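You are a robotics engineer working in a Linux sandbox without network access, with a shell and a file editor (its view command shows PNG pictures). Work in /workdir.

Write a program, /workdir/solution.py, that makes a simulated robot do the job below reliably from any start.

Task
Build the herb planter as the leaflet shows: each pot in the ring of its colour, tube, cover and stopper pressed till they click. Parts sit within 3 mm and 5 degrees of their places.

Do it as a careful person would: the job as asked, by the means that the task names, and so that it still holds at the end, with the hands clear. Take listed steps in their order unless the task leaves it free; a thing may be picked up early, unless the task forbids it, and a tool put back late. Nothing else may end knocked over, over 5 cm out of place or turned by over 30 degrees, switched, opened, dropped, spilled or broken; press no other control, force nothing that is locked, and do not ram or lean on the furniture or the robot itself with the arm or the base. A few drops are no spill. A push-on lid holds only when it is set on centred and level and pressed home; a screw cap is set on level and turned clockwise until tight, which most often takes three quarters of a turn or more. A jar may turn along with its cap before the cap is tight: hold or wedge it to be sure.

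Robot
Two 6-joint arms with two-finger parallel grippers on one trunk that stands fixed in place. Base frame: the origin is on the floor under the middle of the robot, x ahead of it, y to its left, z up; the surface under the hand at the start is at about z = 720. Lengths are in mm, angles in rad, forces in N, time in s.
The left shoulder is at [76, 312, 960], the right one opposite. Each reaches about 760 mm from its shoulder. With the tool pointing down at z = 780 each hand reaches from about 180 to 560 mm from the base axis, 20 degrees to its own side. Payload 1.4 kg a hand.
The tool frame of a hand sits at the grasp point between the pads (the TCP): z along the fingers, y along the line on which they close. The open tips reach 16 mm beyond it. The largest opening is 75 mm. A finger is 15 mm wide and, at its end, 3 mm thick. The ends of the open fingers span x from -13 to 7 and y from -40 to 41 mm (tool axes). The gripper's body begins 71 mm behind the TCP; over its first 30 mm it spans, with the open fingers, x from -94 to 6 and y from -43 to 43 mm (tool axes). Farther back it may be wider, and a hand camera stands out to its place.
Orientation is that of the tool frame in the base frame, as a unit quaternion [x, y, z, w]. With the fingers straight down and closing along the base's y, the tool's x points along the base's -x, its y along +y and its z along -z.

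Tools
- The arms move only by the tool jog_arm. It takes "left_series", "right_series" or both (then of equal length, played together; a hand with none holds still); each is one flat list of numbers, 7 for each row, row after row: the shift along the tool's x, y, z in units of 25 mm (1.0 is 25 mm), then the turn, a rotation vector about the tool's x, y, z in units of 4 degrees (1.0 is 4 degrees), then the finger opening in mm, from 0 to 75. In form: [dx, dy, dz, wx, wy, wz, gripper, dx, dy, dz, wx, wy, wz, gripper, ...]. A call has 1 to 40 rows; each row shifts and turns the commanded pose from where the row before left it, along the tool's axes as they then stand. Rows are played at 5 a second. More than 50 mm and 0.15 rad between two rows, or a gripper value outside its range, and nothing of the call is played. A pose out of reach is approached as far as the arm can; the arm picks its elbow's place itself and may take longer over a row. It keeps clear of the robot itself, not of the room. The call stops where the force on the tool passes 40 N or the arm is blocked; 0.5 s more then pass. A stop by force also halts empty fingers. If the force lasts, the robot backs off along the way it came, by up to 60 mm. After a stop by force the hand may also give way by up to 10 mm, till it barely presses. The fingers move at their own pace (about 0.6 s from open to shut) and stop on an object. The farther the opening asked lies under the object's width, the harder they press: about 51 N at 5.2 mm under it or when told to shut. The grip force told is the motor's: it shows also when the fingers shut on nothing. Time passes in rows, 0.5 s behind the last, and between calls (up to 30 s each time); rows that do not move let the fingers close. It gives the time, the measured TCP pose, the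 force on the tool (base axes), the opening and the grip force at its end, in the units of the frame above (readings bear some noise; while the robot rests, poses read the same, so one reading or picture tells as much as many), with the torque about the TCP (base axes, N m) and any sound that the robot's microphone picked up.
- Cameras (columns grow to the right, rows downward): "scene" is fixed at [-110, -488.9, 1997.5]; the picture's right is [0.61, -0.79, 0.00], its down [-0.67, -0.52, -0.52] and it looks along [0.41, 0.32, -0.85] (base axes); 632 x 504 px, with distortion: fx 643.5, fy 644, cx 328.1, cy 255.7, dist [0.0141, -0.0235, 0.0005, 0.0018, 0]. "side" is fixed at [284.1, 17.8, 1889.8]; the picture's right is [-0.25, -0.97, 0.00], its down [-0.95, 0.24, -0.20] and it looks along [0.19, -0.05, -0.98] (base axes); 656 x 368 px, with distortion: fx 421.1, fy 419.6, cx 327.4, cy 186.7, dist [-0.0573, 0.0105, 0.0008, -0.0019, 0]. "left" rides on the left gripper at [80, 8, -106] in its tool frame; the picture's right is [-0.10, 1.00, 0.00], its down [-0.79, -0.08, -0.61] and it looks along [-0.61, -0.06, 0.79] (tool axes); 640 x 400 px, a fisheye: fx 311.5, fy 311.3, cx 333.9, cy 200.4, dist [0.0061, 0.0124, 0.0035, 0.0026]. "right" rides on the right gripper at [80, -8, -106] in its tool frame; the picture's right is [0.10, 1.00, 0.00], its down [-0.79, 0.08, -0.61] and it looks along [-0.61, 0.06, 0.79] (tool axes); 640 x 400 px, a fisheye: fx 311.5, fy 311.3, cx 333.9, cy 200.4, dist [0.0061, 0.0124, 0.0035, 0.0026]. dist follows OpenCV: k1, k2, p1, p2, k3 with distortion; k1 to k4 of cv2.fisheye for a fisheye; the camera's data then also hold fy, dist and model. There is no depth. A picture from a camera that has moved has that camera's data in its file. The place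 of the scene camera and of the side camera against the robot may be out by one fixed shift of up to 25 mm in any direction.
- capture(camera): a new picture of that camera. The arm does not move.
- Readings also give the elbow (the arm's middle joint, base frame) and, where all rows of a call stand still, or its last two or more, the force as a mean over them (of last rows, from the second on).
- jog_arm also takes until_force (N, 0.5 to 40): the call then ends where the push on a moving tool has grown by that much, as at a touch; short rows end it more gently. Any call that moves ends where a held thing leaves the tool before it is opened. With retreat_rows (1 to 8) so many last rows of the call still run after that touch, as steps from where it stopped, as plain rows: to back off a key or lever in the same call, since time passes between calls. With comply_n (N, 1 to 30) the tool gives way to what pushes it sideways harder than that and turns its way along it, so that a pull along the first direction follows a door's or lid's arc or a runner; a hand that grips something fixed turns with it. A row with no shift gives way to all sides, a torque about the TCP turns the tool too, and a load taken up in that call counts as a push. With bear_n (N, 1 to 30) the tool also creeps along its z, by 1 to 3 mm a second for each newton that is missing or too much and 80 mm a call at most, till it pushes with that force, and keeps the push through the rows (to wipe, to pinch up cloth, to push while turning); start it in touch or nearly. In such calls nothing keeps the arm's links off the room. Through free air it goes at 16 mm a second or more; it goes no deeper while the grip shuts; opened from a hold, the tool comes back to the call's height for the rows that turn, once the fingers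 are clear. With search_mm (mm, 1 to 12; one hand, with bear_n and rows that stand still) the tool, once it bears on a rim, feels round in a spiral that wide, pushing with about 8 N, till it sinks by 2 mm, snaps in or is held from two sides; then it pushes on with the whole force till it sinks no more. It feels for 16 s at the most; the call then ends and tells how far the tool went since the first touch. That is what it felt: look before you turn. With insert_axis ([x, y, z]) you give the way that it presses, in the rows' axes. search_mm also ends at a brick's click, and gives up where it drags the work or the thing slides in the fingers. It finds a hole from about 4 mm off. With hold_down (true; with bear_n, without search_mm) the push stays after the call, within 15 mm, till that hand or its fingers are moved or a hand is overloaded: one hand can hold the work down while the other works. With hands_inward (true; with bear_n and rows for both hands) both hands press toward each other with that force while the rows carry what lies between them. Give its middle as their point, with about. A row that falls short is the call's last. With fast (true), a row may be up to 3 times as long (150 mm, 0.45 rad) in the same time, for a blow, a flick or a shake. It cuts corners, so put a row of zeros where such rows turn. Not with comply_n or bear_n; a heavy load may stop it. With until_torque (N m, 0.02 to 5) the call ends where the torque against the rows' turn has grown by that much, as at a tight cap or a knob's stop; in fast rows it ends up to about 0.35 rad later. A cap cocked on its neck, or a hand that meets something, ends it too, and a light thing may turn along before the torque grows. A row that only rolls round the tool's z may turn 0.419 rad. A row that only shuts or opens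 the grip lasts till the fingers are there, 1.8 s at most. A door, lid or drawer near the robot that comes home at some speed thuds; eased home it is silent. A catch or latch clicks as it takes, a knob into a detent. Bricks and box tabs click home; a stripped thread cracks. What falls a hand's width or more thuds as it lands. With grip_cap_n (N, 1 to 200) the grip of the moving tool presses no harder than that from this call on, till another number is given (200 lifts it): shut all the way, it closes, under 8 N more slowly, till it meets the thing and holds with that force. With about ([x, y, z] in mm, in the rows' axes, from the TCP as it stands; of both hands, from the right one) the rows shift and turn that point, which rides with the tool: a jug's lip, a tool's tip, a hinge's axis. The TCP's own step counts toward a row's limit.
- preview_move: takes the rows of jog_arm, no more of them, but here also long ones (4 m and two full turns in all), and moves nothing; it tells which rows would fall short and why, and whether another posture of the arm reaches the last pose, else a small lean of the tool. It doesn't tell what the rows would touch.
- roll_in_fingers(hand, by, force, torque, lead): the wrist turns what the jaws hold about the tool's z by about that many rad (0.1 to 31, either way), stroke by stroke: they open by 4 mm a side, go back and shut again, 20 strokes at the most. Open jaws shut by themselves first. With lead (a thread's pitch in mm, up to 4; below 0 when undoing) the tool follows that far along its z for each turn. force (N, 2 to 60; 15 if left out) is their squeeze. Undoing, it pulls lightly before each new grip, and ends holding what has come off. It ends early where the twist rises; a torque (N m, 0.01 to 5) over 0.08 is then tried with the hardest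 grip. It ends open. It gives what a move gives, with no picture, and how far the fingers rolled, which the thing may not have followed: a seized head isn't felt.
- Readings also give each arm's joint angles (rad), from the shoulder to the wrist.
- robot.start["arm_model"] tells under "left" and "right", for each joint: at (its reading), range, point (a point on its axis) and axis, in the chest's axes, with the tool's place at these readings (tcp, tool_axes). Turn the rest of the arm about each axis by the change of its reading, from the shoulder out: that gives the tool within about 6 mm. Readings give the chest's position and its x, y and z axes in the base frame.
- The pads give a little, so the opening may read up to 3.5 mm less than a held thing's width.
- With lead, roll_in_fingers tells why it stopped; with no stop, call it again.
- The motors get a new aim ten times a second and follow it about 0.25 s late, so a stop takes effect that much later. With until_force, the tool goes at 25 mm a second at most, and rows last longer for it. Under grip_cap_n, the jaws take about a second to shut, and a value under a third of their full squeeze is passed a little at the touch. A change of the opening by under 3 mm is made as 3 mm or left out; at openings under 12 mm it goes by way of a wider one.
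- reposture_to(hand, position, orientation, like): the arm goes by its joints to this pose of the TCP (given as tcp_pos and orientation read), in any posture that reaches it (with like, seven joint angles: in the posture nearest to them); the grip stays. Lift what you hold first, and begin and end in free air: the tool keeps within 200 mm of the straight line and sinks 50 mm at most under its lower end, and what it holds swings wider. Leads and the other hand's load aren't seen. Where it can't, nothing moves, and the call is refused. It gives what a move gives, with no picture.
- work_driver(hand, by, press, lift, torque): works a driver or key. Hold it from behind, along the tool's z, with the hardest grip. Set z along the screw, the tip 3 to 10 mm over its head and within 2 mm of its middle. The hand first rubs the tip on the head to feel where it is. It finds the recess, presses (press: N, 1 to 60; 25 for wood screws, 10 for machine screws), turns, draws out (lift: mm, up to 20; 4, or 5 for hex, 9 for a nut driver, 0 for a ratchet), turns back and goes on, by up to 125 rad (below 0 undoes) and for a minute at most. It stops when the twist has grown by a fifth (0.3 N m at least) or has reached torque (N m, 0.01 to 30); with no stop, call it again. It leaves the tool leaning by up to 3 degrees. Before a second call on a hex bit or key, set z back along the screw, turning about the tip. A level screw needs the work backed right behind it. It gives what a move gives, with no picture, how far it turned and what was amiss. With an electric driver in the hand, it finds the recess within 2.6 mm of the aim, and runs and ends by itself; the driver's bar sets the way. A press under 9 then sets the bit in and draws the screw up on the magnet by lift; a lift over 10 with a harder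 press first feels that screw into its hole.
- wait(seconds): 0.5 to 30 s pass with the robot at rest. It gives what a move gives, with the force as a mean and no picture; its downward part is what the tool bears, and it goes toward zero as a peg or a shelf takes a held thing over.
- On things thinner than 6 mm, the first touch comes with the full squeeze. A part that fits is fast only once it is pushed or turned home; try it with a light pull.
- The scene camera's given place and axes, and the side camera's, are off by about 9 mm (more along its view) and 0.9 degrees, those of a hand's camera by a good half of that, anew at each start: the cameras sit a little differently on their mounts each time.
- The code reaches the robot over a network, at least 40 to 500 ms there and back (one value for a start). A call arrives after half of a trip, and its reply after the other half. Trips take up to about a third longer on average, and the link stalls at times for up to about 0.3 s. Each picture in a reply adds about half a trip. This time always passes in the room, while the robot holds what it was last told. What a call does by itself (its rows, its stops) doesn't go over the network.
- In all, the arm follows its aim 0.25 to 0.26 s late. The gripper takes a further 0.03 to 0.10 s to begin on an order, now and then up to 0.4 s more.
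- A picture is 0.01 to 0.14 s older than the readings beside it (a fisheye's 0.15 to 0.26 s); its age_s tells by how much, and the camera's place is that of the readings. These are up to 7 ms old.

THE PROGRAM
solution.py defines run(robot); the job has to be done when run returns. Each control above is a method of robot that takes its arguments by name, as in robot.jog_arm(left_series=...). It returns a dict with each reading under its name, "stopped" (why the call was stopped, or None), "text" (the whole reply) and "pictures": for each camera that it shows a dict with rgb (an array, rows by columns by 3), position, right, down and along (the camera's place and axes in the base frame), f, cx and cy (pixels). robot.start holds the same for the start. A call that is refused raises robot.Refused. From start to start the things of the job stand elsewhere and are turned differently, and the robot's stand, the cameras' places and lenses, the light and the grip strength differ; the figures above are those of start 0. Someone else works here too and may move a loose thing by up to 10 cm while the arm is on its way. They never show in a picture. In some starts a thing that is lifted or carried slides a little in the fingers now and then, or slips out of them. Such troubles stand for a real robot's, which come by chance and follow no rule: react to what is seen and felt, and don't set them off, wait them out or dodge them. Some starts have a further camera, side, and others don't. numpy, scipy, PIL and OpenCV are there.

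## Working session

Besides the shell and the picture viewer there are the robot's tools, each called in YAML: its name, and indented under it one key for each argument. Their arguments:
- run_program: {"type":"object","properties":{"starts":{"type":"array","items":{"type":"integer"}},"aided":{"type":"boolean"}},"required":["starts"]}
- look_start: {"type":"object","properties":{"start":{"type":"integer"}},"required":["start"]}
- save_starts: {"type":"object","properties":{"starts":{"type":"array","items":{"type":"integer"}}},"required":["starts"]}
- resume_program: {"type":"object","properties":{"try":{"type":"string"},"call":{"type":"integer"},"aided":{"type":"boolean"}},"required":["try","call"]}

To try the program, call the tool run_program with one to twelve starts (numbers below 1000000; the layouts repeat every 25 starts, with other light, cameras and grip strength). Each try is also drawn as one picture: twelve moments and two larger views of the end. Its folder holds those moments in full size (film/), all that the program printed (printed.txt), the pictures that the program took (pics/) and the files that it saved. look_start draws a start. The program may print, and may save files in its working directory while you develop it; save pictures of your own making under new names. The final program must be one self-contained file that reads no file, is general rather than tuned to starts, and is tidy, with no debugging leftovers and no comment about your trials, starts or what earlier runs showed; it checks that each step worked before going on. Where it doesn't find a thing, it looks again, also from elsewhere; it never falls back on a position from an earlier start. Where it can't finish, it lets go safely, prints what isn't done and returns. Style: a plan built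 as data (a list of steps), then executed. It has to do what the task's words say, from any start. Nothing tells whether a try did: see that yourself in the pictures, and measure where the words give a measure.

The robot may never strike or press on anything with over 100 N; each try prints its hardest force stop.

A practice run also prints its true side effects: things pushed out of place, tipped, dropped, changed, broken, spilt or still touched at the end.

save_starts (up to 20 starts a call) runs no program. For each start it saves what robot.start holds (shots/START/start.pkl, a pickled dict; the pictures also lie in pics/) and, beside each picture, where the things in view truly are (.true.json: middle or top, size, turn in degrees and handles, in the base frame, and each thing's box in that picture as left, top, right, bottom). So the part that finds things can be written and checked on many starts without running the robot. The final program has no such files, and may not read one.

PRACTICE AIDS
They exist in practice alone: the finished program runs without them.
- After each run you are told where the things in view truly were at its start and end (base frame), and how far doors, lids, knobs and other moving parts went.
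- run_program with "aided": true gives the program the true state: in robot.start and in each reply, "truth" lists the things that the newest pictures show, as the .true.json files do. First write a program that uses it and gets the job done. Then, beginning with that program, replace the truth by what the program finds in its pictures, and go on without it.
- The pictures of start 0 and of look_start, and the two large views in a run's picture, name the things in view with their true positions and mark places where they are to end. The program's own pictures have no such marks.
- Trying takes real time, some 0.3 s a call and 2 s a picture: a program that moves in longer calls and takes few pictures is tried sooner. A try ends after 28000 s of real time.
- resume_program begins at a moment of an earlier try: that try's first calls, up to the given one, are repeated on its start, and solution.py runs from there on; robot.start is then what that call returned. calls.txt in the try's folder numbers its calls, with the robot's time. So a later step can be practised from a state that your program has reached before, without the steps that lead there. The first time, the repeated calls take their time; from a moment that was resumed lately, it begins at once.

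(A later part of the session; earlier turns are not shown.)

```bash
cd /workdir && sed -n 1900,2409p solution.py
```

```text
        super().locate(body)
        self.align_board()

    # ---- bringing the planter within easy reach

    def berth(self):
        """The best place near the robot to slide the planter to, and the loose things that are in the way there."""
        scene, planter = self.scene, self.scene["planter"]
        start = scene.where(planter)
        others = [body for body in scene.known() if body is not planter and body.parent not in self.arms]
        rim = planter.shape.points[planter.shape.points[:, 2] < 45]
        options = []
        for yaw, x, y in itertools.product((-90 * DEG, yaw_of(start)), (375, 395, 415, 432), range(-130, 110, 12)):
            goal = pose((x, y, TABLE), rot(Z * yaw))
            span = apply(goal, planter.shape.corners)[:, 0]
            if span.min() > self.planner.front and span.max() < REACH - 20:
                cost = (x - 375) / 50 + abs(y + 10) / 200 + 0.3 * abs(wrap(yaw - yaw_of(start))) + 0.5 * abs(wrap(yaw + 90 * DEG))
                options.append((cost, goal))
        best = (np.inf, None, [])
        for cost, goal in sorted(options, key=lambda option: option[0]):
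            if cost > best[0]:
                break
            blockers = []
            for body in others:
                gaps = self.planner.gaps(between(start, goal, 9), rim, [(body.shape, scene.where(body))], False, 50.0)
                if body.fixed:
                    cost += 0.05 * max(0, 15 - gaps[1:].min()) + 100 * (gaps[1:].min() < min(2, gaps[0] - 1))
                elif gaps[1:].min() < min(6, gaps[0] - 1) or gaps[-1] < 6:
                    cost += 3
                    blockers.append(body)
                else:
                    cost += (50 - gaps[-1]) / 60 + 0.05 * max(0, 15 - gaps[1:].min())
            best = min(best, (cost, goal, blockers), key=lambda option: option[0])
        return best[1:]

    def set_aside(self, body, keep_clear):
        """Put a thing down, as it lies, on the nearest free spot that is clear of some further obstacles."""
        self.locate(body)
        start, picks = self.scene.where(body), self.picks(body)[:12]
        for where in itertools.islice(self.free_spots(body, start, apply(start, body.shape.centre), keep_clear), 60):
            for choice in picks:
                if self.place_choices(choice.arm, body, where, 45, [choice.grasp]):
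                    self.pick_up(body, choice)
                    self.set_down(choice.arm, body, where)
                    self.locate(body)
                    return
        raise Trouble(f"there is no room to set the {body.name} aside")

    def planter_pick(self, arms, goal):
        """The best way for one of some arms to take the planter and slide it to a goal; or None."""
        planter, options = self.scene["planter"], []
        track = between(self.scene.where(planter), goal, 4)[1:]
        for arm in arms:
            obstacles = self.planner.obstacles(arm, [planter, self.scene["deck"], self.other(arm)])
            for choice in self.pick_choices(arm, planter, PLANTER_GRASPS):
                rating = self.planner.rate(arm, track @ choice.grasp.tool, 20, obstacles, [backed_off(50)]).min()
                options += [choice._replace(rating=choice.rating + rating)] * int(rating > -np.inf)
        return max(options, key=lambda option: option.rating, default=None)

    def lift_deck_clear(self, goal):
        """Hold the deck out of the way, if the other hand can slide the planter meanwhile."""
        deck = self.scene["deck"]
        self.locate(deck)
        for choice in self.picks(deck):
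            if self.planter_pick([self.other(choice.arm)], goal):
                self.pick_up(deck, choice)
                return True
        return False

    def slide_planter(self, choice, goal):
        scene, planter, arm = self.scene, self.scene["planter"], choice.arm
        self.park(self.other(arm))
        self.take(planter, choice, 200)
        try:
            aims = arm.reading_for(between(scene.where(planter), goal, 16)[1:] @ inv(planter.local))
            self.driver.travel(arm, list(aims[joint_margin(aims) > 0]), speed=14, pause=2)
        finally:
            self.driver.rest()
            scene.lay(planter, levelled(scene.where(planter), TABLE), 8)
            self.release(arm, planter)

    def draw_planter(self):
        scene, planter, deck = self.scene, self.scene["planter"], self.scene["deck"]
        for _ in range(8):
            self.free_hands(deck)
            for body in scene.known():
                if body.misses and not body.parent and body is not planter:
                    self.locate(body)
            self.locate(planter)
            if yaw_of(planter.local) > 0:  # its ends are alike; this way round it has the shorter turn to make
                scene.lay(planter, planter.local @ turn(Z, np.pi), 2)
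            start = scene.where(planter)
            if apply(start, planter.shape.corners)[:, 0].max() < REACH and abs(start[1, 3] + 10) < 140:
                return
            goal, blockers = self.berth()
            way = [(planter.shape, T) for T in between(start, goal, 16)]
            choice = self.planter_pick([arm for arm in self.arms if arm not in self.grasps], goal)
            if blockers:
                if blockers != [deck] or not self.lift_deck_clear(goal):
                    self.set_aside(min(blockers, key=lambda body: body is deck), way)
            elif choice:
                self.slide_planter(choice, goal)
            elif self.grasps:
                self.put_down(deck.parent, way)
            else:
                raise Trouble("the planter cannot be gripped")
        raise Trouble("the planter does not come near")

    # ---- fetching the parts

    def seat(self, body):
        part = PARTS[body.name]
        return self.scene.where(self.scene[part.host]) @ part.seat

    def misfit(self, body):
        """How far a part's tips are from their places, sideways and upward, and by which angle it is off."""
        off, tips = inv(self.seat(body)) @ self.scene.where(body), PARTS[body.name].tips
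        miss = apply(off, tips) - tips
        angle = angle_between(off[:3, 2], Z) if body.round else norm(untwist(off)[3:])
        return Misfit(norm(miss[:, :2]).max(), miss[:, 2].max(), angle)

    def sits(self, body):
        """Whether a part is down in its seat, which then leaves it next to no play sideways."""
        if PARTS[body.name].clicks or not body.placed or body.misses:
            return body.locked
        aside, up, angle = self.misfit(body)
        if body.round:
            return -6 < up < 3.5 and aside < 6 and angle < 5 * DEG
        return abs(up) < 5 and angle < 6 * DEG and aside < 25

    def depth(self, body):
        """How far a part has gone into its seat; 0 if it is elsewhere."""
        aside, up, angle = self.misfit(body)
        return max(0, PARTS[body.name].entry - up) if aside < 10 and up > -15 and angle < 15 * DEG else 0

    def seatings(self, arm, body, grasps=None):
        """How an arm can put a part in, by some grasps or as it is held.  Then the last of the way may be left to a press."""
        part = PARTS[body.name]
        spare = 0.3 * part.entry if part.clicks and grasps is None else part.spare
        return self.place_choices(arm, body, self.seat(body) @ shift(z=spare), part.entry + 30 - spare, grasps)

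    def usable(self, arm, body):
        """The grasps by which an arm can put a part in, each costing the more the less easily it does so."""
        return [grasp._replace(cost=2 - choice.rating) for grasp in PARTS[body.name].grasps
                for choice in self.seatings(arm, body, [grasp])[:1]]

    def pick_up(self, body, choice):
        part = PARTS[body.name]
        self.park(self.other(choice.arm))
        self.take(body, choice, part.squeeze)
        self.lift(choice.arm, 50 + self.depth(body))
        if not self.check_hold(choice.arm, body):
            self.park(choice.arm)
            self.check_hold(choice.arm, body)

    def picks(self, body, without=()):
        """All the ways in which a free hand can pick a part up, the best first."""
        part = PARTS[body.name]
        return sorted((choice for arm in self.arms if arm not in self.grasps
                       for choice in self.pick_choices(arm, body, part.other_grasps + part.grasps, without)),
                      key=lambda choice: -choice.rating)

    def best_pick(self, body, usable, without=()):
        """The best way to pick a part up so that an arm holds it by a grasp usable to it, at once or after changing hands."""
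        direct = [choice for arm in self.arms for choice in self.pick_choices(arm, body, usable[arm], without)]
        options = sorted(direct, key=lambda choice: -choice.rating)[:1]
        if body.round and not (options and options[0].rating > 0):
            tried = set()
            for choice in self.picks(body, without):
                taker = self.other(choice.arm)
                if len(tried) < (6 if options else 16) and (choice.arm, id(choice.grasp.tool)) not in tried and usable[taker]:
                    tried.add((choice.arm, id(choice.grasp.tool)))
                    found = self.planner.meeting(body, choice.arm, choice.grasp, taker, usable[taker])
                    if found:
                        options.append(choice._replace(rating=choice.rating + found[0] - 5))
        return max(options, key=lambda option: option.rating, default=None)

    def any_pick(self, body, needed, without=()):
        """A way to pick a part up only to put it down in a better place, with so much room; or None."""
        part = PARTS[body.name]
        grasps = part.grasps + part.other_grasps + skewed(part.other_grasps)
        grasps += [grasp._replace(opening=grasp.opening - 8, cost=grasp.cost + 1) for grasp in shallower(grasps, 3)]
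        picks = [choice for arm in self.arms for choice in
                 self.choices(arm, body, self.scene.where(body), grasps, (backed_off(55), raised(40)), without, needed)]
        return max(picks, key=lambda choice: choice.rating, default=None)

    def stand_aside(self, body):
        """Take a lying part away and stand it up, so that it cannot roll; False if it cannot be gripped."""
        self.locate(body)
        choice = self.best_pick(body, {arm: PARTS[body.name].grasps for arm in self.arms}) or self.any_pick(body, 1)
        if choice is None:
            return False
        self.pick_up(body, choice)
        if not body.shape.topples and body.local[2, 2] > -0.6:
            self.hand_over(body, PARTS[body.name].grasps[:5])
        self.put_down(body.parent)
        self.locate(body)
        return True

    def fetch(self, body):
        """Pick a part up, or else make room for that.  Only where nothing else helps may the fingers brush past a thing."""
        usable = {arm: self.usable(arm, body) for arm in self.arms}
        choice = self.best_pick(body, usable)
        part = [(body.shape, self.scene.where(body))]
        beside = [other for other in self.scene.known() if other.rolls and other is not body
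                  and self.planner.gaps(other.local[None], other.shape.points, part, False)[0] < 25]
        if choice is None and any(self.best_pick(body, usable, [other]) and self.stand_aside(other) for other in beside):
            return
        choice = choice or self.any_pick(body, 1) or self.any_pick(body, -3) or self.any_pick(body, -3, beside)
        if choice is None:
            raise Trouble(f"there is no way to grip the {body.name}")
        self.pick_up(body, choice)

    def regrip(self, arm, body):
        """Pass a part that cannot be put in as it is held to the other hand, or else put it down where it is easier to take."""
        usable, fumbles = {taker: self.usable(taker, body) for taker in self.arms}, self.planner.fumbles
        if not (body.round and fumbles[body] < 3 and self.hand_over(body, usable[self.other(arm)])):
            fumbles[body] = min(fumbles[body], 1)
            self.put_down(arm, wanted=usable)

    # ---- putting the parts in

    def over_seat(self, body, height, like=None):
        """The tool's pose that holds a part at a height over its seat."""
        seat = self.seat(body)
        if body.round:
            seat = spun_like(seat, self.scene.where(body) if like is None else like)
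        return seat @ shift(z=height) @ inv(body.local)

    def watch(self, body, lookers):
        """Look at a held part and its host with some cameras."""
        host = self.scene[PARTS[body.name].host]
        self.scene.strain(lookers[0])
        self.check_hold(lookers[0], body, host)
        for arm in lookers[1:]:
            self.observe(arm, body, host)
        base = self.scene["planter" if body.name == "deck" else "deck"]
        if base.misses > 1 and (body.round or self.misfit(body).up > DECK_LIP + 4):
            raise Trouble(f"the {base.name} is not where it was")

    def touch_in(self, arm, body, lookers):
        """Get a round part started in its seat by light touches, correcting the aim by sight after each miss."""
        part, driver = PARTS[body.name], self.driver
        outward = unit((arm.tool[:3, 3] - link_frames(arm.side, arm.joints)[0][:3, 3]) * [1, 1, 0])
        bias = 0.0
        for attempt in range(12):
            spiral = 0.3 * max(0, attempt - 3) * rot(Z * 2.4 * attempt) @ X
            aim = pose(bias * outward + spiral) @ self.over_seat(body, part.entry)
            tip = body.local[:3, 3]
            driver.settle(arm, shift(z=HOVER) @ aim, -Z, tip, 0.8 if part.tight else 1.5, joints=SIDEWAYS_JOINTS)
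            driver.plunge(arm, aim, HOVER + 4, 5)
            self.watch(body, lookers)
            drift = (self.scene.where(body)[:3, 3] - apply(aim, tip)) @ outward
            near_enough = 2.3 + 0.6 * attempt * (not part.tight) + 2.5 * ramp(self.depth(body), 1, 2.5)
            if body.locked or self.misfit(body).aside < near_enough:
                driver.push(arm, self.over_seat(body, part.entry - 11))
                self.watch(body, lookers)
                if self.depth(body) > 4.5 or body.locked:
                    return
            bias = np.clip(bias - 0.5 * (drift + bias), -4, 4)
            self.lift(arm, HOVER)
            if not self.seatings(arm, body):
                raise Trouble(f"the {body.name} has turned in the fingers")
        raise Trouble(f"the {body.name} does not go in")

    def slide_in(self, arm, body, lookers):
        """Dip one corner of the deck into the planter, slide it against the walls and let the other corners down."""
        tips, driver, planter = PARTS[body.name].tips, self.driver, self.scene["planter"]
        for corner in tips[[3, 1, 3, 2, 1, 0]]:
            toward = np.sign(corner) * [1, 1, 0]
            dip = pose(corner) @ pose(R=rot(np.cross(Z, 0.5 * DECK_LIP * toward / np.abs(corner)))) @ pose(-corner)
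            inside, against, level = (self.seat(body) @ pose(mm * toward + Z * z) @ tilt @ inv(body.local)
                                      for mm, z, tilt in ((-7, 0, dip), (8, 0, dip), (8, -5, np.eye(4))))
            driver.settle(arm, shift(z=HOVER) @ inside, -Z, apply(body.local, tips), 1.5, joints=SIDEWAYS_JOINTS)
            driver.plunge(arm, inside, HOVER + 4, 0)
            driver.straight(arm, inside, against, speed=5)
            driver.straight(arm, against, level, speed=5)
            driver.rest()
            flat = levelled(self.scene.where(body), self.seat(body)[2, 3] - 3)
            driver.push(arm, flat @ inv(body.local), -7 * Z, apply(body.local, 20 * Y))
            self.scene.loosen(planter, planter.freedom(4))
            self.watch(body, lookers)
            miss = apply(inv(self.seat(body)) @ self.scene.where(body), tips) - tips
            if abs(miss[:, 2].max()) + 0.4 * np.abs(miss[:, 1]).max() < 5.8:  # on the rim it is both too high and off to one side
                driver.push(arm, flat @ inv(body.local))
                return
            driver.straight(arm, arm.tool, self.over_seat(body, DECK_LIP + HOVER))
            self.watch(body, lookers)
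        raise Trouble(f"the {body.name} does not go in")

    def drive_home(self, arm, body):
        """Lower a part that has entered its seat, pushing harder where it stops short, till it rests, clicks or slides."""
        part, driver = PARTS[body.name], self.driver
        force, height = 0, self.misfit(body).up
        with suppress(Trouble):
            while not body.locked and height > -6 and force <= (GRIPPED_FORCE if part.clicks and height < 8 else GUIDING_FORCE):
                driver.push(arm, self.over_seat(body, max(height - 16, part.spare - 4)), -force * Z, body.local[:3, 3])
                last, height = height, self.misfit(body).up
                if not part.clicks and height < part.spare + 2:
                    break
                force += 6 * (height > last - 2.5)
            if body.locked:
                driver.relax(arm)  # drawing back could pull it out of its latch
            elif force:
                driver.push(arm, self.over_seat(body, height + 0.15 * force - 2))

    def press_home(self, body):
        """Press on a part that stands in its seat with the fingertips till it clicks."""
        scene, driver, part = self.scene, self.driver, PARTS[body.name]
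        choices = [choice for arm in self.arms
                   for choice in self.choices(arm, body, scene.where(body), PRESSES[body.name], [backed_off(55)])]
        if not choices:
            raise Trouble(f"there is no way to press the {body.name}")
        choice = max(choices, key=lambda choice: choice.rating)
        arm, driver.pressed = choice.arm, body
        self.park(self.other(arm))
        self.approach(body, choice)
        above = arm.tool
        try:
            driver.set_grip(arm, 0)
            for force in itertools.takewhile(lambda _: not body.locked, PRESS_FORCES):
                driver.push(arm, shift(z=-4 - max(0, self.misfit(body).up)) @ above, -force * Z, PAD)
        finally:
            driver.relax(arm)
            driver.set_grip(arm, choice.grasp.opening)
            driver.straight(arm, arm.tool, above @ shift(z=-50))
            if body.locked:
                scene.put(body, scene[part.host], spun_like(part.seat, body.local), spread(0.3, 0.3))
        if not body.locked:
            raise Trouble(f"the {body.name} does not click")

    def bring_watcher(self, arm, body):
        """Bring an arm's camera to where it sees the way of a part into its seat; False if there is no such place."""
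        part, other = PARTS[body.name], self.other(arm)
        holder = [self.over_seat(body, part.entry + height) for height in (-12, 25)] if body.parent is other else None
        if body.round:
            point = apply(self.seat(body), Z * part.entry)
        else:
            point = max(apply(self.seat(body), box((-126, 126), (0,), (-20,))), key=lambda end: arm.side * end[1])
        for _ in range(4):
            with suppress(Trouble):
                return self.view(arm, body, point, 210, [other.tool], holder, slant=25)
            self.park(arm)
        return False

    def insert(self, arm, body, planned):
        part, helper = PARTS[body.name], self.other(arm)
        self.park(helper)
        self.move(arm, self.over_seat(body, part.entry + 30, planned @ body.local))
        self.watch(body, [arm])
        lookers = [arm] + [helper] * (part.tight and self.bring_watcher(helper, body))
        self.driver.straight(arm, arm.tool, self.over_seat(body, part.entry + HOVER))
        self.watch(body, lookers)
        if not self.seatings(arm, body):
            raise Trouble(f"the {body.name} has slid in the fingers")
        if part.clicks:
            self.driver.pressed = body
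        if body.round:
            self.touch_in(arm, body, lookers)
            if part.entry > 15:
                self.park(helper)
                lookers = [arm]
            self.drive_home(arm, body)
        else:
            self.slide_in(arm, body, lookers)
        self.watch(body, lookers)
        if body.round and not body.locked and self.misfit(body).up > part.spare + 0.5 * (part.entry - part.spare):
            raise Trouble(f"the {body.name} has caught at the rim")
        self.leave_in_seat(arm, body)
        if not body.round:
            self.bring_watcher(arm, body)
        for looker in lookers:
            self.observe(looker, body, self.scene[part.host])

    def leave_in_seat(self, arm, body):
        scene, part = self.scene, PARTS[body.name]
        scene.attach(body, scene[part.host], (1.5, 1.5, 1.5 + part.spare), 60 / body.shape.radius)
        if body.locked or body.round and not part.clicks and self.misfit(body).up < part.spare + 4:
            play = spread(0.3, 0.3) if body.locked else spread(1.2, 1.5)
            scene.put(body, scene[part.host], spun_like(part.seat, body.local), play)
        self.release(arm, body)

    def join_deck_and_planter(self):
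        """From now on the planter is followed by way of the deck, which shows better."""
        scene, deck, planter = self.scene, self.scene["deck"], self.scene["planter"]
        scene.attach(deck, None, 0, 0)
        scene.put(planter, deck, inv(PARTS["deck"].seat), spread(0.5, 0.2))
        planter.fixed, planter.misses, deck.floor = True, 0, TABLE + PLANTER_HEIGHT - DECK_LIP
        deck.top = deck.floor + DECK_THICKNESS
        scene.expect(deck, levelled(deck.local, deck.top), ORIGIN[0], (50, 50, 0.5), (0.2, 0.2, 20))

    def fit(self, name):
        """Bring a part to its seat from wherever it is now."""
        body, base = self.scene[name], self.scene["planter" if name == "deck" else "deck"]
        for _ in range(12):
            self.free_hands(body)
            if base.misses and body.parent is not base:
                self.locate(base)
            if body.parent in self.arms:
                arm = body.parent
                choices = self.seatings(arm, body)
                if body.misses > 1:
                    self.put_down(arm)
                elif choices:
                    self.insert(arm, body, choices[0].tool)
                else:
                    self.regrip(arm, body)
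            elif not self.sits(body):
                self.locate(body)
                if PARTS[name].clicks and self.depth(body) > PARTS[name].entry - 6:
                    self.press_home(body)
                elif not self.sits(body):
                    self.fetch(body)
            else:
                if name == "deck":
                    self.join_deck_and_planter()
                return
        raise Trouble(f"the {name} does not come to sit")

    def check_deck(self):
        """Measure anew whether the deck lies down in the planter, and lay it in again if it doesn't."""
        scene, deck, planter = self.scene, self.scene["deck"], self.scene["planter"]
        if planter.fixed:
            scene.loosen(deck, deck.doubt((1, 1, 4), (1.5, 1.5, 0.3)))
            self.locate(deck)
            if apply(scene.where(deck), PARTS["deck"].tips)[:, 2].max() > deck.floor + 4.5:
                planter.fixed = False
                scene.lay(planter, levelled(scene.where(planter), TABLE), 5)
                self.locate(planter)
        self.fit("deck")

    def check_pots(self):
        for colour in RINGS:
            self.locate(self.scene[colour + " pot"])
            self.fit(colour + " pot")

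    def recover(self):
        """After trouble: note what has fallen out of a hand, and bring the hands into free air."""
        driver = self.driver
        driver.rest()
        for arm in list(self.grasps):
            body = next(iter(self.planner.carried(arm)), None)
            if body is None:
                self.release(arm, None, (12,))
            elif body.locked:
                self.leave_in_seat(arm, body)
            elif not self.holds(arm):
                self.note_loss(arm, body)
        for arm in sorted(self.arms, key=lambda arm: arm in self.grasps):
            if arm not in self.grasps:
                if self.planner.room(arm.tool[None], arm.opening, self.planner.obstacles(arm, [self.other(arm)]), 30.0)[0] < 25:
                    succeeds(driver.straight, arm, arm.tool, arm.tool @ shift(z=-45))
            elif arm.tool[2, 3] < TABLE + 220:
                succeeds(self.lift, arm, max(45, 25 + self.depth(self.planner.carried(arm)[0])))
        right, left = self.arms
        if any(driver.balks.values()) or self.planner.spacing(right.tool[None], left.tool)[0] < 220:
            self.untangle()

    def clear_away(self):
        """Put down whatever is still held and take the hands out of the way."""
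        self.free_hands()
        for arm in self.arms:
            self.park(arm)


# ------------------------------------------------------------------------------------------------- the plan

Step = namedtuple("Step", "title action arguments")
ATTEMPTS = 10
PLAN = [
    Step("find the things", Job.survey, ()),
    Step("draw the planter near", Job.draw_planter, ()),
    Step("lay the deck into the planter", Job.fit, ("deck",)),
    Step("press the stopper in", Job.fit, ("stopper",)),
    Step("press the tube in", Job.fit, ("tube",)),
    Step("stand the float in the tube", Job.fit, ("float",)),
    Step("check that the tube is still latched", Job.fit, ("tube",)),
    Step("check that the deck lies flat", Job.check_deck, ()),
    Step("press the cover on", Job.fit, ("cover",)),
    Step("check that the deck is still down", Job.check_deck, ()),
    Step("set the orange pot in its ring", Job.fit, ("orange pot",)),
    Step("set the purple pot in its ring", Job.fit, ("purple pot",)),
    Step("set the yellow pot in its ring", Job.fit, ("yellow pot",)),
    Step("check that the cover is still latched", Job.fit, ("cover",)),
    Step("check that the deck still lies flat", Job.check_deck, ()),
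    Step("check that the pots still sit", Job.check_pots, ()),
]
LAST_STEP = Step("take the hands away", Job.clear_away, ())


def carry_out(job, step):
    """Do a step, trying again after trouble; tells whether it got done."""
    for attempt in range(ATTEMPTS):
        try:
            if attempt:
                job.recover()
            step.action(job, *step.arguments)
            return True
        except Exception as trouble:
            print(f"{step.title}: {trouble}")
    return False


def run(robot):
    job, steps = Job(robot), list(PLAN)
    while steps and carry_out(job, steps[0]):
        steps.pop(0)
    if not carry_out(job, LAST_STEP):
        steps.append(LAST_STEP)
    print("Not done: " + "; ".join(step.title for step in steps) if steps else "The planter is built.")
```

```bash
cd /workdir && cp solution.py final_063.py && rm -rf src_063 && cp -r src src_063 && python -c "import solution; print(len(solution.PLAN))"
```

```text
16
```

run_program:
  starts: [148,149,150,151,152,153,154,155,156,157,158,159]
  aided: false

```text
start 148: the program ran to its end; ended at 1763 s after 998 calls; force stops 0; side effects: none; picture: runs/063_start148/film.png
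truly, at the start (base frame, mm): teal planter middle [540.0, -2.0, 755.0], turned -97.0 degrees; planter deck middle [381.0, -222.0, 751.0], turned -179.0 degrees; basil pot middle [367.0, 344.0, 778.0], turned 102.0 degrees; purple basil pot middle [561.0, 382.0, 777.0], turned -64.0 degrees; oregano pot middle [661.0, 322.0, 747.0], turned 89.0 degrees; level float middle [521.0, -311.0, 779.0], turned -91.0 degrees; gauge tube middle [457.0, -362.0, 745.0], turned 85.0 degrees; gauge cover middle [566.0, -250.0, 747.0], turned -5.0 degrees; filler stopper middle [494.0, 222.0, 741.0], turned -152.0 degrees; herb pot board middle [450.0, 283.0, 725.0], turned -88.0 degrees; planter parts board middle [441.0, -299.0, 734.0], turned -91.0 degrees; red towel middle [499.0, 552.0, 742.0], its own corners [[456.0, 447.0, 746.0], [587.0, 487.0, 723.0], [509.0, 514.0, 780.0], [400.0, 660.0, 723.0]], 19% lying open
truly, at the end (base frame, mm): teal planter middle [392.0, -7.0, 755.0], turned -92.0 degrees; planter deck middle [392.0, -7.0, 803.0], turned -92.0 degrees; basil pot middle [378.0, 43.0, 800.0], turned 161.0 degrees; purple basil pot middle [376.0, -25.0, 799.0], turned -126.0 degrees; oregano pot middle [372.0, -92.0, 798.0], turned 19.0 degrees; level float middle [418.0, 93.0, 790.0], turned -69.0 degrees; gauge tube middle [418.0, 93.0, 780.0], turned -152.0 degrees; gauge cover middle [418.0, 93.0, 838.0], turned -63.0 degrees; filler stopper middle [368.0, 94.0, 800.0], turned 133.0 degrees; herb pot board middle [450.0, 283.0, 725.0], turned -88.0 degrees; planter parts board middle [441.0, -299.0, 734.0], turned -91.0 degrees; red towel middle [499.0, 552.0, 742.0], its own corners [[456.0, 447.0, 746.0], [587.0, 487.0, 723.0], [509.0, 514.0, 780.0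], [400.0, 660.0, 723.0]], 19% lying open
press the tube in: the right arm was stopped on its way
press the tube in: the right arm was stopped on its way
press the tube in: the right arm was stopped on its way
The planter is built.

start 149: the program ran to its end; ended at 1359 s after 942 calls; force stops 0; side effects: none; picture: runs/063_start149/film.png
truly, at the start (base frame, mm): teal planter middle [545.0, 1.0, 755.0], turned -84.0 degrees; planter deck middle [344.0, -239.0, 751.0], turned -88.0 degrees; basil pot middle [382.0, 165.0, 778.0], turned -116.0 degrees; purple basil pot middle [300.0, 197.0, 777.0], turned 14.0 degrees; oregano pot middle [591.0, 270.0, 776.0], turned -34.0 degrees; level float middle [525.0, -312.0, 779.0], turned -95.0 degrees; gauge tube middle [547.0, -372.0, 745.0], turned -130.0 degrees; gauge cover middle [580.0, -217.0, 747.0], turned 146.0 degrees; filler stopper middle [483.0, 274.0, 741.0], turned 6.0 degrees; herb pot board middle [457.0, 289.0, 725.0], turned -91.0 degrees; planter parts board middle [446.0, -296.0, 734.0], turned -95.0 degrees; red towel middle [499.0, 552.0, 742.0], its own corners [[456.0, 447.0, 746.0], [587.0, 487.0, 723.0], [509.0, 514.0, 780.0], [400.0, 660.0, 723.0]], 19% lying open
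truly, at the end (base frame, mm): teal planter middle [394.0, -8.0, 755.0], turned -87.0 degrees; planter deck middle [393.0, -8.0, 803.0], turned -87.0 degrees; basil pot middle [375.0, 38.0, 800.0], turned 60.0 degrees; purple basil pot middle [377.0, -29.0, 799.0], turned -100.0 degrees; oregano pot middle [381.0, -95.0, 798.0], turned -154.0 degrees; level float middle [410.0, 93.0, 790.0], turned 8.0 degrees; gauge tube middle [410.0, 93.0, 780.0], turned -170.0 degrees; gauge cover middle [410.0, 93.0, 838.0], turned -120.0 degrees; filler stopper middle [360.0, 91.0, 800.0], turned -50.0 degrees; planter parts board middle [446.0, -296.0, 734.0], turned -95.0 degrees; herb pot board middle [457.0, 289.0, 725.0], turned -91.0 degrees; red towel middle [499.0, 552.0, 742.0], its own corners [[456.0, 447.0, 746.0], [587.0, 487.0, 723.0], [509.0, 514.0, 780.0], [400.0, 660.0, 723.0]], 19% lying open
check that the pots still sit: the orange pot is not to be seen
The planter is built.

start 150: the program ran to its end; ended at 1334 s after 848 calls; force stops 0; side effects: none; picture: runs/063_start150/film.png
truly, at the start (base frame, mm): teal planter middle [594.0, -75.0, 755.0], turned -94.0 degrees; planter deck middle [403.0, -327.0, 751.0], turned -91.0 degrees; basil pot middle [580.0, 197.0, 778.0], turned 60.0 degrees; purple basil pot middle [449.0, 159.0, 777.0], turned -12.0 degrees; oregano pot middle [486.0, 312.0, 776.0], turned -16.0 degrees; level float middle [591.0, -370.0, 779.0], turned -90.0 degrees; gauge tube middle [499.0, -276.0, 745.0], turned -33.0 degrees; gauge cover middle [543.0, -402.0, 747.0], turned 162.0 degrees; filler stopper middle [342.0, 112.0, 741.0], turned 137.0 degrees; herb pot board middle [488.0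, 240.0, 725.0], turned -87.0 degrees; planter parts board middle [511.0, -359.0, 734.0], turned -90.0 degrees
truly, at the end (base frame, mm): teal planter middle [376.0, -58.0, 755.0], turned -91.0 degrees; planter deck middle [376.0, -59.0, 803.0], turned -91.0 degrees; basil pot middle [361.0, -10.0, 800.0], turned 88.0 degrees; purple basil pot middle [360.0, -77.0, 799.0], turned -58.0 degrees; oregano pot middle [359.0, -145.0, 798.0], turned -94.0 degrees; level float middle [399.0, 41.0, 790.0], turned -76.0 degrees; gauge tube middle [399.0, 41.0, 780.0], turned 133.0 degrees; gauge cover middle [399.0, 41.0, 838.0], turned 53.0 degrees; filler stopper middle [349.0, 42.0, 800.0], turned -151.0 degrees; planter parts board middle [511.0, -359.0, 734.0], turned -90.0 degrees; herb pot board middle [488.0, 240.0, 725.0], turned -87.0 degrees; red towel middle [549.0, 502.0, 742.0], its own corners [[506.0, 397.0, 746.0], [637.0, 437.0, 723.0], [559.0, 464.0, 780.0], [450.0, 610.0, 723.0]], 19% lying open
lay the deck into the planter: the right arm was stopped on its way
The planter is built.

start 151: the program ran to its end; ended at 1178 s after 785 calls; force stops 0; side effects: none; picture: runs/063_start151/film.png
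truly, at the start (base frame, mm): teal planter middle [565.0, 50.0, 755.0], turned -90.0 degrees; planter deck middle [371.0, -239.0, 751.0], turned -88.0 degrees; basil pot middle [564.0, 235.0, 778.0], turned 58.0 degrees; purple basil pot middle [444.0, 236.0, 777.0], turned -131.0 degrees; oregano pot middle [319.0, 229.0, 776.0], turned 70.0 degrees; level float middle [532.0, -242.0, 779.0], turned -88.0 degrees; gauge tube middle [467.0, -208.0, 745.0], turned 160.0 degrees; gauge cover middle [493.0, -340.0, 747.0], turned -100.0 degrees; filler stopper middle [566.0, 305.0, 741.0], turned -83.0 degrees; herb pot board middle [457.0, 341.0, 725.0], turned -92.0 degrees; planter parts board middle [451.0, -236.0, 734.0], turned -88.0 degrees
truly, at the end (base frame, mm): teal planter middle [389.0, 36.0, 755.0], turned -89.0 degrees; planter deck middle [390.0, 36.0, 803.0], turned -89.0 degrees; basil pot middle [374.0, 84.0, 800.0], turned 88.0 degrees; purple basil pot middle [374.0, 17.0, 799.0], turned -131.0 degrees; oregano pot middle [374.0, -50.0, 798.0], turned -32.0 degrees; level float middle [411.0, 136.0, 790.0], turned -20.0 degrees; gauge tube middle [411.0, 136.0, 780.0], turned 51.0 degrees; gauge cover middle [411.0, 136.0, 838.0], turned 112.0 degrees; filler stopper middle [361.0, 136.0, 800.0], turned -171.0 degrees; herb pot board middle [457.0, 341.0, 725.0], turned -92.0 degrees; planter parts board middle [451.0, -236.0, 734.0], turned -88.0 degrees; red towel middle [499.0, 602.0, 742.0], its own corners [[456.0, 497.0, 746.0], [588.0, 537.0, 723.0], [509.0, 564.0, 780.0], [400.0, 709.0, 723.0]], 19% lying open
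press the tube in: the right arm was stopped on its way
The planter is built.

start 152: the program ran to its end; ended at 1379 s after 907 calls; force stops 0; side effects: none; picture: runs/063_start152/film.png
truly, at the start (base frame, mm): teal planter middle [544.0, -7.0, 755.0], turned -90.0 degrees; planter deck middle [372.0, -290.0, 751.0], turned -90.0 degrees; basil pot middle [536.0, 255.0, 778.0], turned 154.0 degrees; purple basil pot middle [307.0, 180.0, 777.0], turned -100.0 degrees; oregano pot middle [353.0, 371.0, 776.0], turned -174.0 degrees; level float middle [532.0, -299.0, 779.0], turned -90.0 degrees; gauge tube middle [530.0, -368.0, 745.0], turned 119.0 degrees; gauge cover middle [480.0, -250.0, 747.0], turned -107.0 degrees; filler stopper middle [619.0, 156.0, 733.0], turned -28.0 degrees; herb pot board middle [439.0, 286.0, 725.0], turned -91.0 degrees; planter parts board middle [452.0, -290.0, 734.0], turned -90.0 degrees
truly, at the end (base frame, mm): teal planter middle [399.0, -8.0, 755.0], turned -90.0 degrees; planter deck middle [400.0, -9.0, 803.0], turned -90.0 degrees; basil pot middle [383.0, 38.0, 800.0], turned -77.0 degrees; purple basil pot middle [384.0, -29.0, 799.0], turned -168.0 degrees; oregano pot middle [383.0, -95.0, 798.0], turned 105.0 degrees; level float middle [422.0, 91.0, 790.0], turned -25.0 degrees; gauge tube middle [421.0, 91.0, 780.0], turned 75.0 degrees; gauge cover middle [421.0, 91.0, 838.0], turned 123.0 degrees; filler stopper middle [371.0, 91.0, 800.0], turned 13.0 degrees; herb pot board middle [439.0, 286.0, 725.0], turned -91.0 degrees; planter parts board middle [452.0, -290.0, 734.0], turned -90.0 degrees; red towel middle [499.0, 552.0, 742.0], its own corners [[456.0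, 447.0, 746.0], [588.0, 487.0, 723.0], [509.0, 514.0, 780.0], [400.0, 659.0, 723.0]], 19% lying open
set the orange pot in its ring: the left arm was stopped on its way
The planter is built.

start 153: the program ran to its end; ended at 1043 s after 676 calls; force stops 0; side effects: none; picture: runs/063_start153/film.png
truly, at the start (base frame, mm): teal planter middle [565.0, 0.0, 755.0], turned -90.0 degrees; planter deck middle [349.0, -377.0, 751.0], turned -128.0 degrees; basil pot middle [528.0, 302.0, 778.0], turned 72.0 degrees; purple basil pot middle [394.0, 229.0, 777.0], turned -99.0 degrees; oregano pot middle [624.0, 295.0, 776.0], turned 91.0 degrees; level float middle [515.0, -314.0, 779.0], turned -96.0 degrees; gauge tube middle [535.0, -366.0, 745.0], turned -107.0 degrees; gauge cover middle [416.0, -175.0, 747.0], turned -14.0 degrees; filler stopper middle [571.0, 194.0, 741.0], turned -81.0 degrees; herb pot board middle [471.0, 282.0, 725.0], turned -88.0 degrees; planter parts board middle [436.0, -296.0, 734.0], turned -96.0 degrees; red towel middle [499.0, 552.0, 742.0], its own corners [[456.0, 447.0, 746.0], [588.0, 487.0, 723.0], [509.0, 514.0, 780.0], [400.0, 659.0, 723.0]], 19% lying open
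truly, at the end (base frame, mm): teal planter middle [389.0, -3.0, 755.0], turned -91.0 degrees; planter deck middle [390.0, -4.0, 803.0], turned -91.0 degrees; basil pot middle [375.0, 43.0, 800.0], turned 99.0 degrees; purple basil pot middle [374.0, -23.0, 799.0], turned 154.0 degrees; oregano pot middle [374.0, -90.0, 798.0], turned 102.0 degrees; level float middle [413.0, 95.0, 790.0], turned -66.0 degrees; gauge tube middle [414.0, 95.0, 780.0], turned -121.0 degrees; gauge cover middle [414.0, 95.0, 838.0], turned 163.0 degrees; filler stopper middle [364.0, 96.0, 800.0], turned -141.0 degrees; planter parts board middle [436.0, -296.0, 734.0], turned -96.0 degrees; herb pot board middle [471.0, 282.0, 725.0], turned -88.0 degrees; red towel middle [499.0, 552.0, 742.0], its own corners [[456.0, 447.0, 746.0], [588.0, 487.0, 723.0], [509.0, 514.0, 780.0], [400.0, 659.0, 723.0]], 19% lying open
The planter is built.

start 154: the program ran to its end; ended at 1775 s after 1199 calls; force stops 0; side effects: none; picture: runs/063_start154/film.png
truly, at the start (base frame, mm): teal planter middle [551.0, -60.0, 755.0], turned -99.0 degrees; planter deck middle [444.0, -403.0, 751.0], turned -80.0 degrees; basil pot middle [553.0, 150.0, 778.0], turned -88.0 degrees; purple basil pot middle [380.0, 187.0, 777.0], turned 116.0 degrees; oregano pot middle [639.0, 231.0, 776.0], turned 167.0 degrees; level float middle [575.0, -389.0, 779.0], turned -90.0 degrees; gauge tube middle [559.0, -312.0, 745.0], turned 155.0 degrees; gauge cover middle [562.0, -250.0, 747.0], turned -162.0 degrees; filler stopper middle [558.0, 333.0, 741.0], turned 131.0 degrees; planter parts board middle [495.0, -379.0, 734.0], turned -90.0 degrees; herb pot board middle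 [508.0, 236.0, 725.0], turned -91.0 degrees
truly, at the end (base frame, mm): teal planter middle [397.0, -38.0, 755.0], turned -90.0 degrees; planter deck middle [397.0, -39.0, 803.0], turned -90.0 degrees; basil pot middle [382.0, 9.0, 800.0], turned 148.0 degrees; purple basil pot middle [382.0, -58.0, 799.0], turned -18.0 degrees; oregano pot middle [381.0, -125.0, 798.0], turned 123.0 degrees; level float middle [419.0, 61.0, 790.0], turned 74.0 degrees; gauge tube middle [419.0, 61.0, 780.0], turned -150.0 degrees; gauge cover middle [419.0, 61.0, 838.0], turned 89.0 degrees; filler stopper middle [369.0, 61.0, 800.0], turned 43.0 degrees; planter parts board middle [495.0, -379.0, 734.0], turned -90.0 degrees; red towel middle [549.0, 502.0, 742.0], its own corners [[506.0, 397.0, 746.0], [638.0, 437.0, 723.0], [559.0, 464.0, 780.0], [450.0, 609.0, 723.0]], 19% lying open; herb pot board middle [508.0, 236.0, 725.0], turned -91.0 degrees
press the stopper in: the stopper is not before the fingers
stand the float in the tube: the right arm was stopped on its way
press the cover on: the left arm was stopped on its way
set the orange pot in its ring: the left arm was stopped on its way
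set the orange pot in its ring: the left arm was stopped on its way
The planter is built.

start 155: the program ran to its end; ended at 991 s after 684 calls; force stops 0; side effects: none; picture: runs/063_start155/film.png
truly, at the start (base frame, mm): teal planter middle [546.0, -6.0, 755.0], turned -84.0 degrees; planter deck middle [368.0, -274.0, 751.0], turned -93.0 degrees; basil pot middle [568.0, 169.0, 778.0], turned 94.0 degrees; purple basil pot middle [309.0, 219.0, 777.0], turned 119.0 degrees; oregano pot middle [347.0, 360.0, 776.0], turned -122.0 degrees; level float middle [516.0, -329.0, 779.0], turned -89.0 degrees; gauge tube middle [616.0, -408.0, 740.0], turned -87.0 degrees; gauge cover middle [509.0, -402.0, 747.0], turned -55.0 degrees; filler stopper middle [539.0, 369.0, 741.0], turned -150.0 degrees; planter parts board middle [436.0, -321.0, 734.0], turned -89.0 degrees; herb pot board middle [455.0, 290.0, 725.0], turned -90.0 degrees
truly, at the end (base frame, mm): teal planter middle [390.0, 10.0, 755.0], turned -89.0 degrees; planter deck middle [390.0, 9.0, 803.0], turned -89.0 degrees; basil pot middle [372.0, 58.0, 800.0], turned 80.0 degrees; purple basil pot middle [375.0, -10.0, 799.0], turned 46.0 degrees; oregano pot middle [377.0, -77.0, 798.0], turned -151.0 degrees; level float middle [409.0, 110.0, 790.0], turned -53.0 degrees; gauge tube middle [410.0, 110.0, 780.0], turned -26.0 degrees; gauge cover middle [410.0, 110.0, 838.0], turned 61.0 degrees; filler stopper middle [360.0, 109.0, 800.0], turned -119.0 degrees; planter parts board middle [436.0, -321.0, 734.0], turned -89.0 degrees; herb pot board middle [455.0, 290.0, 725.0], turned -90.0 degrees; red towel middle [499.0, 552.0, 742.0], its own corners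 [[456.0, 447.0, 746.0], [588.0, 487.0, 723.0], [509.0, 514.0, 780.0], [400.0, 659.0, 723.0]], 19% lying open
The planter is built.

start 156: the program ran to its end; ended at 1376 s after 867 calls; force stops 0; side effects: none; picture: runs/063_start156/film.png
truly, at the start (base frame, mm): teal planter middle [519.0, -196.0, 755.0], turned -92.0 degrees; planter deck middle [365.0, -496.0, 751.0], turned -96.0 degrees; basil pot middle [310.0, 119.0, 778.0], turned 42.0 degrees; purple basil pot middle [558.0, 240.0, 777.0], turned 117.0 degrees; oregano pot middle [483.0, 37.0, 776.0], turned -73.0 degrees; level float middle [524.0, -522.0, 779.0], turned -96.0 degrees; gauge tube middle [578.0, -546.0, 745.0], turned 130.0 degrees; gauge cover middle [574.0, -426.0, 747.0], turned -85.0 degrees; filler stopper middle [416.0, 23.0, 741.0], turned -87.0 degrees; red towel middle [499.0, 402.0, 742.0], its own corners [[456.0, 297.0, 746.0], [588.0, 337.0, 723.0], [509.0, 364.0, 780.0], [400.0, 510.0, 723.0]], 19% lying open; planter parts board middle [445.0, -504.0, 734.0], turned -96.0 degrees; herb pot board middle [448.0, 143.0, 725.0], turned -89.0 degrees; planter leaflet middle [803.0, -309.0, 853.0], turned -85.0 degrees
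truly, at the end (base frame, mm): teal planter middle [397.0, -134.0, 755.0], turned -91.0 degrees; planter deck middle [397.0, -133.0, 803.0], turned -91.0 degrees; basil pot middle [383.0, -85.0, 800.0], turned 40.0 degrees; purple basil pot middle [381.0, -151.0, 799.0], turned 10.0 degrees; oregano pot middle [379.0, -219.0, 798.0], turned -3.0 degrees; level float middle [422.0, -33.0, 790.0], turned -2.0 degrees; gauge tube middle [422.0, -34.0, 780.0], turned 117.0 degrees; gauge cover middle [422.0, -34.0, 838.0], turned -119.0 degrees; filler stopper middle [372.0, -33.0, 800.0], turned 95.0 degrees; planter parts board middle [445.0, -504.0, 734.0], turned -96.0 degrees; red towel middle [499.0, 402.0, 742.0], its own corners [[456.0, 297.0, 746.0], [588.0, 337.0, 723.0], [509.0, 364.0, 780.0], [400.0, 510.0, 723.0]], 19% lying open; herb pot board middle [448.0, 143.0, 725.0], turned -89.0 degrees
press the stopper in: the deck is not where it was
The planter is built.

start 157: the program ran to its end; ended at 987 s after 750 calls; force stops 0; side effects: none; picture: runs/063_start157/film.png
truly, at the start (base frame, mm): teal planter middle [515.0, -50.0, 755.0], turned -90.0 degrees; planter deck middle [290.0, -383.0, 751.0], turned -91.0 degrees; basil pot middle [526.0, 211.0, 778.0], turned -68.0 degrees; purple basil pot middle [393.0, 179.0, 777.0], turned -94.0 degrees; oregano pot middle [554.0, 131.0, 776.0], turned 97.0 degrees; level float middle [486.0, -364.0, 779.0], turned -91.0 degrees; gauge tube middle [388.0, -386.0, 745.0], turned 35.0 degrees; gauge cover middle [447.0, -297.0, 747.0], turned -96.0 degrees; filler stopper middle [382.0, 249.0, 741.0], turned -53.0 degrees; herb pot board middle [418.0, 233.0, 725.0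], turned -89.0 degrees; red towel middle [449.0, 502.0, 742.0], its own corners [[406.0, 397.0, 746.0], [538.0, 437.0, 723.0], [459.0, 464.0, 780.0], [350.0, 610.0, 723.0]], 19% lying open; planter parts board middle [406.0, -352.0, 734.0], turned -91.0 degrees
truly, at the end (base frame, mm): teal planter middle [375.0, -52.0, 755.0], turned -90.0 degrees; planter deck middle [374.0, -52.0, 803.0], turned -90.0 degrees; basil pot middle [358.0, -3.0, 800.0], turned -84.0 degrees; purple basil pot middle [358.0, -71.0, 799.0], turned 174.0 degrees; oregano pot middle [357.0, -137.0, 798.0], turned 55.0 degrees; level float middle [397.0, 48.0, 790.0], turned -40.0 degrees; gauge tube middle [397.0, 48.0, 780.0], turned 28.0 degrees; gauge cover middle [397.0, 48.0, 838.0], turned -179.0 degrees; filler stopper middle [347.0, 49.0, 800.0], turned -97.0 degrees; planter parts board middle [406.0, -352.0, 734.0], turned -91.0 degrees; red towel middle [449.0, 502.0, 742.0], its own corners [[406.0, 397.0, 746.0], [538.0, 437.0, 723.0], [459.0, 464.0, 780.0], [350.0, 610.0, 723.0]], 19% lying open; herb pot board middle [418.0, 233.0, 725.0], turned -89.0 degrees
The planter is built.

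start 158: the program ran to its end; ended at 1117 s after 823 calls; force stops 0; side effects: none; picture: runs/063_start158/film.png
truly, at the start (base frame, mm): teal planter middle [565.0, 0.0, 755.0], turned -90.0 degrees; planter deck middle [321.0, -317.0, 751.0], turned -79.0 degrees; basil pot middle [531.0, 178.0, 778.0], turned 119.0 degrees; purple basil pot middle [426.0, 164.0, 777.0], turned 95.0 degrees; oregano pot middle [347.0, 106.0, 747.0], turned 9.0 degrees; level float middle [525.0, -295.0, 779.0], turned -84.0 degrees; gauge tube middle [509.0, -379.0, 745.0], turned 144.0 degrees; gauge cover middle [440.0, -289.0, 747.0], turned -38.0 degrees; filler stopper middle [367.0, 220.0, 741.0], turned 117.0 degrees; herb pot board middle [431.0, 289.0, 725.0], turned -91.0 degrees; planter parts board middle [444.0, -293.0, 734.0], turned -84.0 degrees; red towel middle [499.0, 552.0, 742.0], its own corners [[456.0, 447.0, 746.0], [588.0, 487.0, 723.0], [509.0, 514.0, 780.0], [400.0, 659.0, 723.0]], 19% lying open
truly, at the end (base frame, mm): teal planter middle [379.0, -13.0, 755.0], turned -92.0 degrees; planter deck middle [380.0, -12.0, 803.0], turned -92.0 degrees; basil pot middle [366.0, 36.0, 800.0], turned 165.0 degrees; purple basil pot middle [364.0, -31.0, 799.0], turned 15.0 degrees; oregano pot middle [361.0, -98.0, 798.0], turned -6.0 degrees; level float middle [405.0, 87.0, 790.0], turned -101.0 degrees; gauge tube middle [405.0, 87.0, 780.0], turned 91.0 degrees; gauge cover middle [405.0, 87.0, 838.0], turned 92.0 degrees; filler stopper middle [355.0, 88.0, 800.0], turned 86.0 degrees; herb pot board middle [431.0, 289.0, 725.0], turned -91.0 degrees; planter parts board middle [444.0, -293.0, 734.0], turned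 -84.0 degrees; red towel middle [499.0, 552.0, 742.0], its own corners [[456.0, 447.0, 746.0], [588.0, 487.0, 723.0], [509.0, 514.0, 780.0], [400.0, 659.0, 723.0]], 19% lying open
The planter is built.

start 159: the program ran to its end; ended at 1078 s after 815 calls; force stops 0; side effects: none; picture: runs/063_start159/film.png
truly, at the start (base frame, mm): teal planter middle [544.0, -113.0, 755.0], turned -96.0 degrees; planter deck middle [368.0, -457.0, 751.0], turned -119.0 degrees; basil pot middle [531.0, 273.0, 778.0], turned 84.0 degrees; purple basil pot middle [503.0, 146.0, 777.0], turned -168.0 degrees; oregano pot middle [612.0, 101.0, 776.0], turned 153.0 degrees; level float middle [511.0, -424.0, 779.0], turned -92.0 degrees; gauge tube middle [571.0, -411.0, 745.0], turned 99.0 degrees; gauge cover middle [578.0, -319.0, 747.0], turned -129.0 degrees; filler stopper middle [358.0, 57.0, 741.0], turned -159.0 degrees; planter parts board middle [432.0, -411.0, 734.0], turned -92.0 degrees; red towel middle [499.0, 452.0, 742.0], its own corners [[456.0, 347.0, 746.0], [588.0, 387.0, 723.0], [509.0, 414.0, 780.0], [400.0, 559.0, 723.0]], 19% lying open; herb pot board middle [469.0, 183.0, 725.0], turned -90.0 degrees
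truly, at the end (base frame, mm): teal planter middle [394.0, -122.0, 755.0], turned -89.0 degrees; planter deck middle [393.0, -123.0, 803.0], turned -89.0 degrees; basil pot middle [377.0, -76.0, 800.0], turned 23.0 degrees; purple basil pot middle [378.0, -143.0, 799.0], turned 130.0 degrees; oregano pot middle [378.0, -209.0, 798.0], turned 94.0 degrees; level float middle [414.0, -23.0, 790.0], turned -7.0 degrees; gauge tube middle [414.0, -23.0, 780.0], turned 165.0 degrees; gauge cover middle [414.0, -23.0, 838.0], turned 135.0 degrees; filler stopper middle [364.0, -23.0, 800.0], turned 81.0 degrees; planter parts board middle [432.0, -411.0, 734.0], turned -92.0 degrees; red towel middle [499.0, 452.0, 742.0], its own corners [[456.0, 347.0, 746.0], [588.0, 387.0, 723.0], [509.0, 414.0, 780.0], [400.0, 559.0, 723.0]], 19% lying open; herb pot board middle [469.0, 183.0, 725.0], turned -90.0 degrees
press the cover on: the left arm was stopped on its way
The planter is built.
```

```bash
cd /workdir && cmp solution.py final_063.py && echo same && ls runs/063_start148 && ls runs/063_start148/film && head -c 1500 runs/063_start148/calls.txt && echo && cat runs/063_start148/printed.txt
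```

```text
same
calls.txt
film
film.png
pics
printed.txt
solution.py
00_0s.png
01_52s.png
02_122s.png
03_199s.png
04_281s.png
05_432s.png
06_592s.png
07_855s.png
08_999s.png
09_1229s.png
10_1437s.png
11_1763s.png
1 2.6 s jog_arm
2 5.0 s jog_arm
3 6.5 s wait
4 8.0 s wait
5 8.4 s capture
6 11.8 s jog_arm
7 13.3 s wait
8 14.8 s wait
9 15.3 s capture
10 20.7 s jog_arm
11 22.2 s wait
12 23.8 s wait
13 24.2 s capture
14 27.6 s jog_arm
15 29.1 s wait
16 30.6 s wait
17 31.1 s capture
18 33.7 s jog_arm
19 35.2 s wait
20 36.8 s wait
21 37.2 s capture
22 40.6 s jog_arm
23 42.3 s jog_arm
24 43.9 s wait
25 45.4 s wait
26 45.9 s capture
27 49.2 s jog_arm
28 50.8 s wait
29 52.3 s wait
30 52.7 s capture
31 58.2 s jog_arm
32 59.8 s wait
33 61.3 s wait
34 61.7 s capture
35 65.1 s jog_arm
36 66.6 s wait
37 68.1 s wait
38 68.6 s capture
39 71.3 s jog_arm
40 72.9 s wait
41 73.3 s capture
42 105.9 s jog_arm
43 107.4 s wait
44 109.0 s wait
45 109.4 s capture
46 113.0 s jog_arm
47 114.5 s wait
48 116.0 s wait
49 116.5 s capture
50 121.7 s jog_arm
51 126.2 s jog_arm
52 127.8 s wait
53 129.4 s wait
54 129.8 s capture
55 131.6 s jog_arm
56 133.1 s wait
57 133.6 s capture
58 135.4 s jog_arm
59 137.3 s jog_arm
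60 138.8 s wait
61 140.8 s jog_arm
62 142.4 s wait
63 144.3 s jog_arm
64 145.9 s wait
65 147.8 s jog_arm
66 149.3 s wait
67 149.8 s capture
68 151.9 s jog_arm
69 156.5 s jog_arm
70 158.1 s wait
71 159.2 s jog_arm
72 161.2 s jog_arm
73 163.3 s jog_arm
74 167.4 s jog_arm
75 169.5 s jog_arm
76 171.1 s wait
77 172.6 s wait
78 173.0 s capture
79 176.7 s jog_arm
80 178.2 s wait
81 179.8 s wait
82 180.2 s capture
83 184.6 s jog_arm
84 189.0 s jog_arm
85 190.6 s wait
86 192.1 s wait
87 192.6 s capture
88 196.0 s jo
press the tube in: the right arm was stopped on its way
press the tube in: the right arm was stopped on its way
press the tube in: the right arm was stopped on its way
The planter is built.
```

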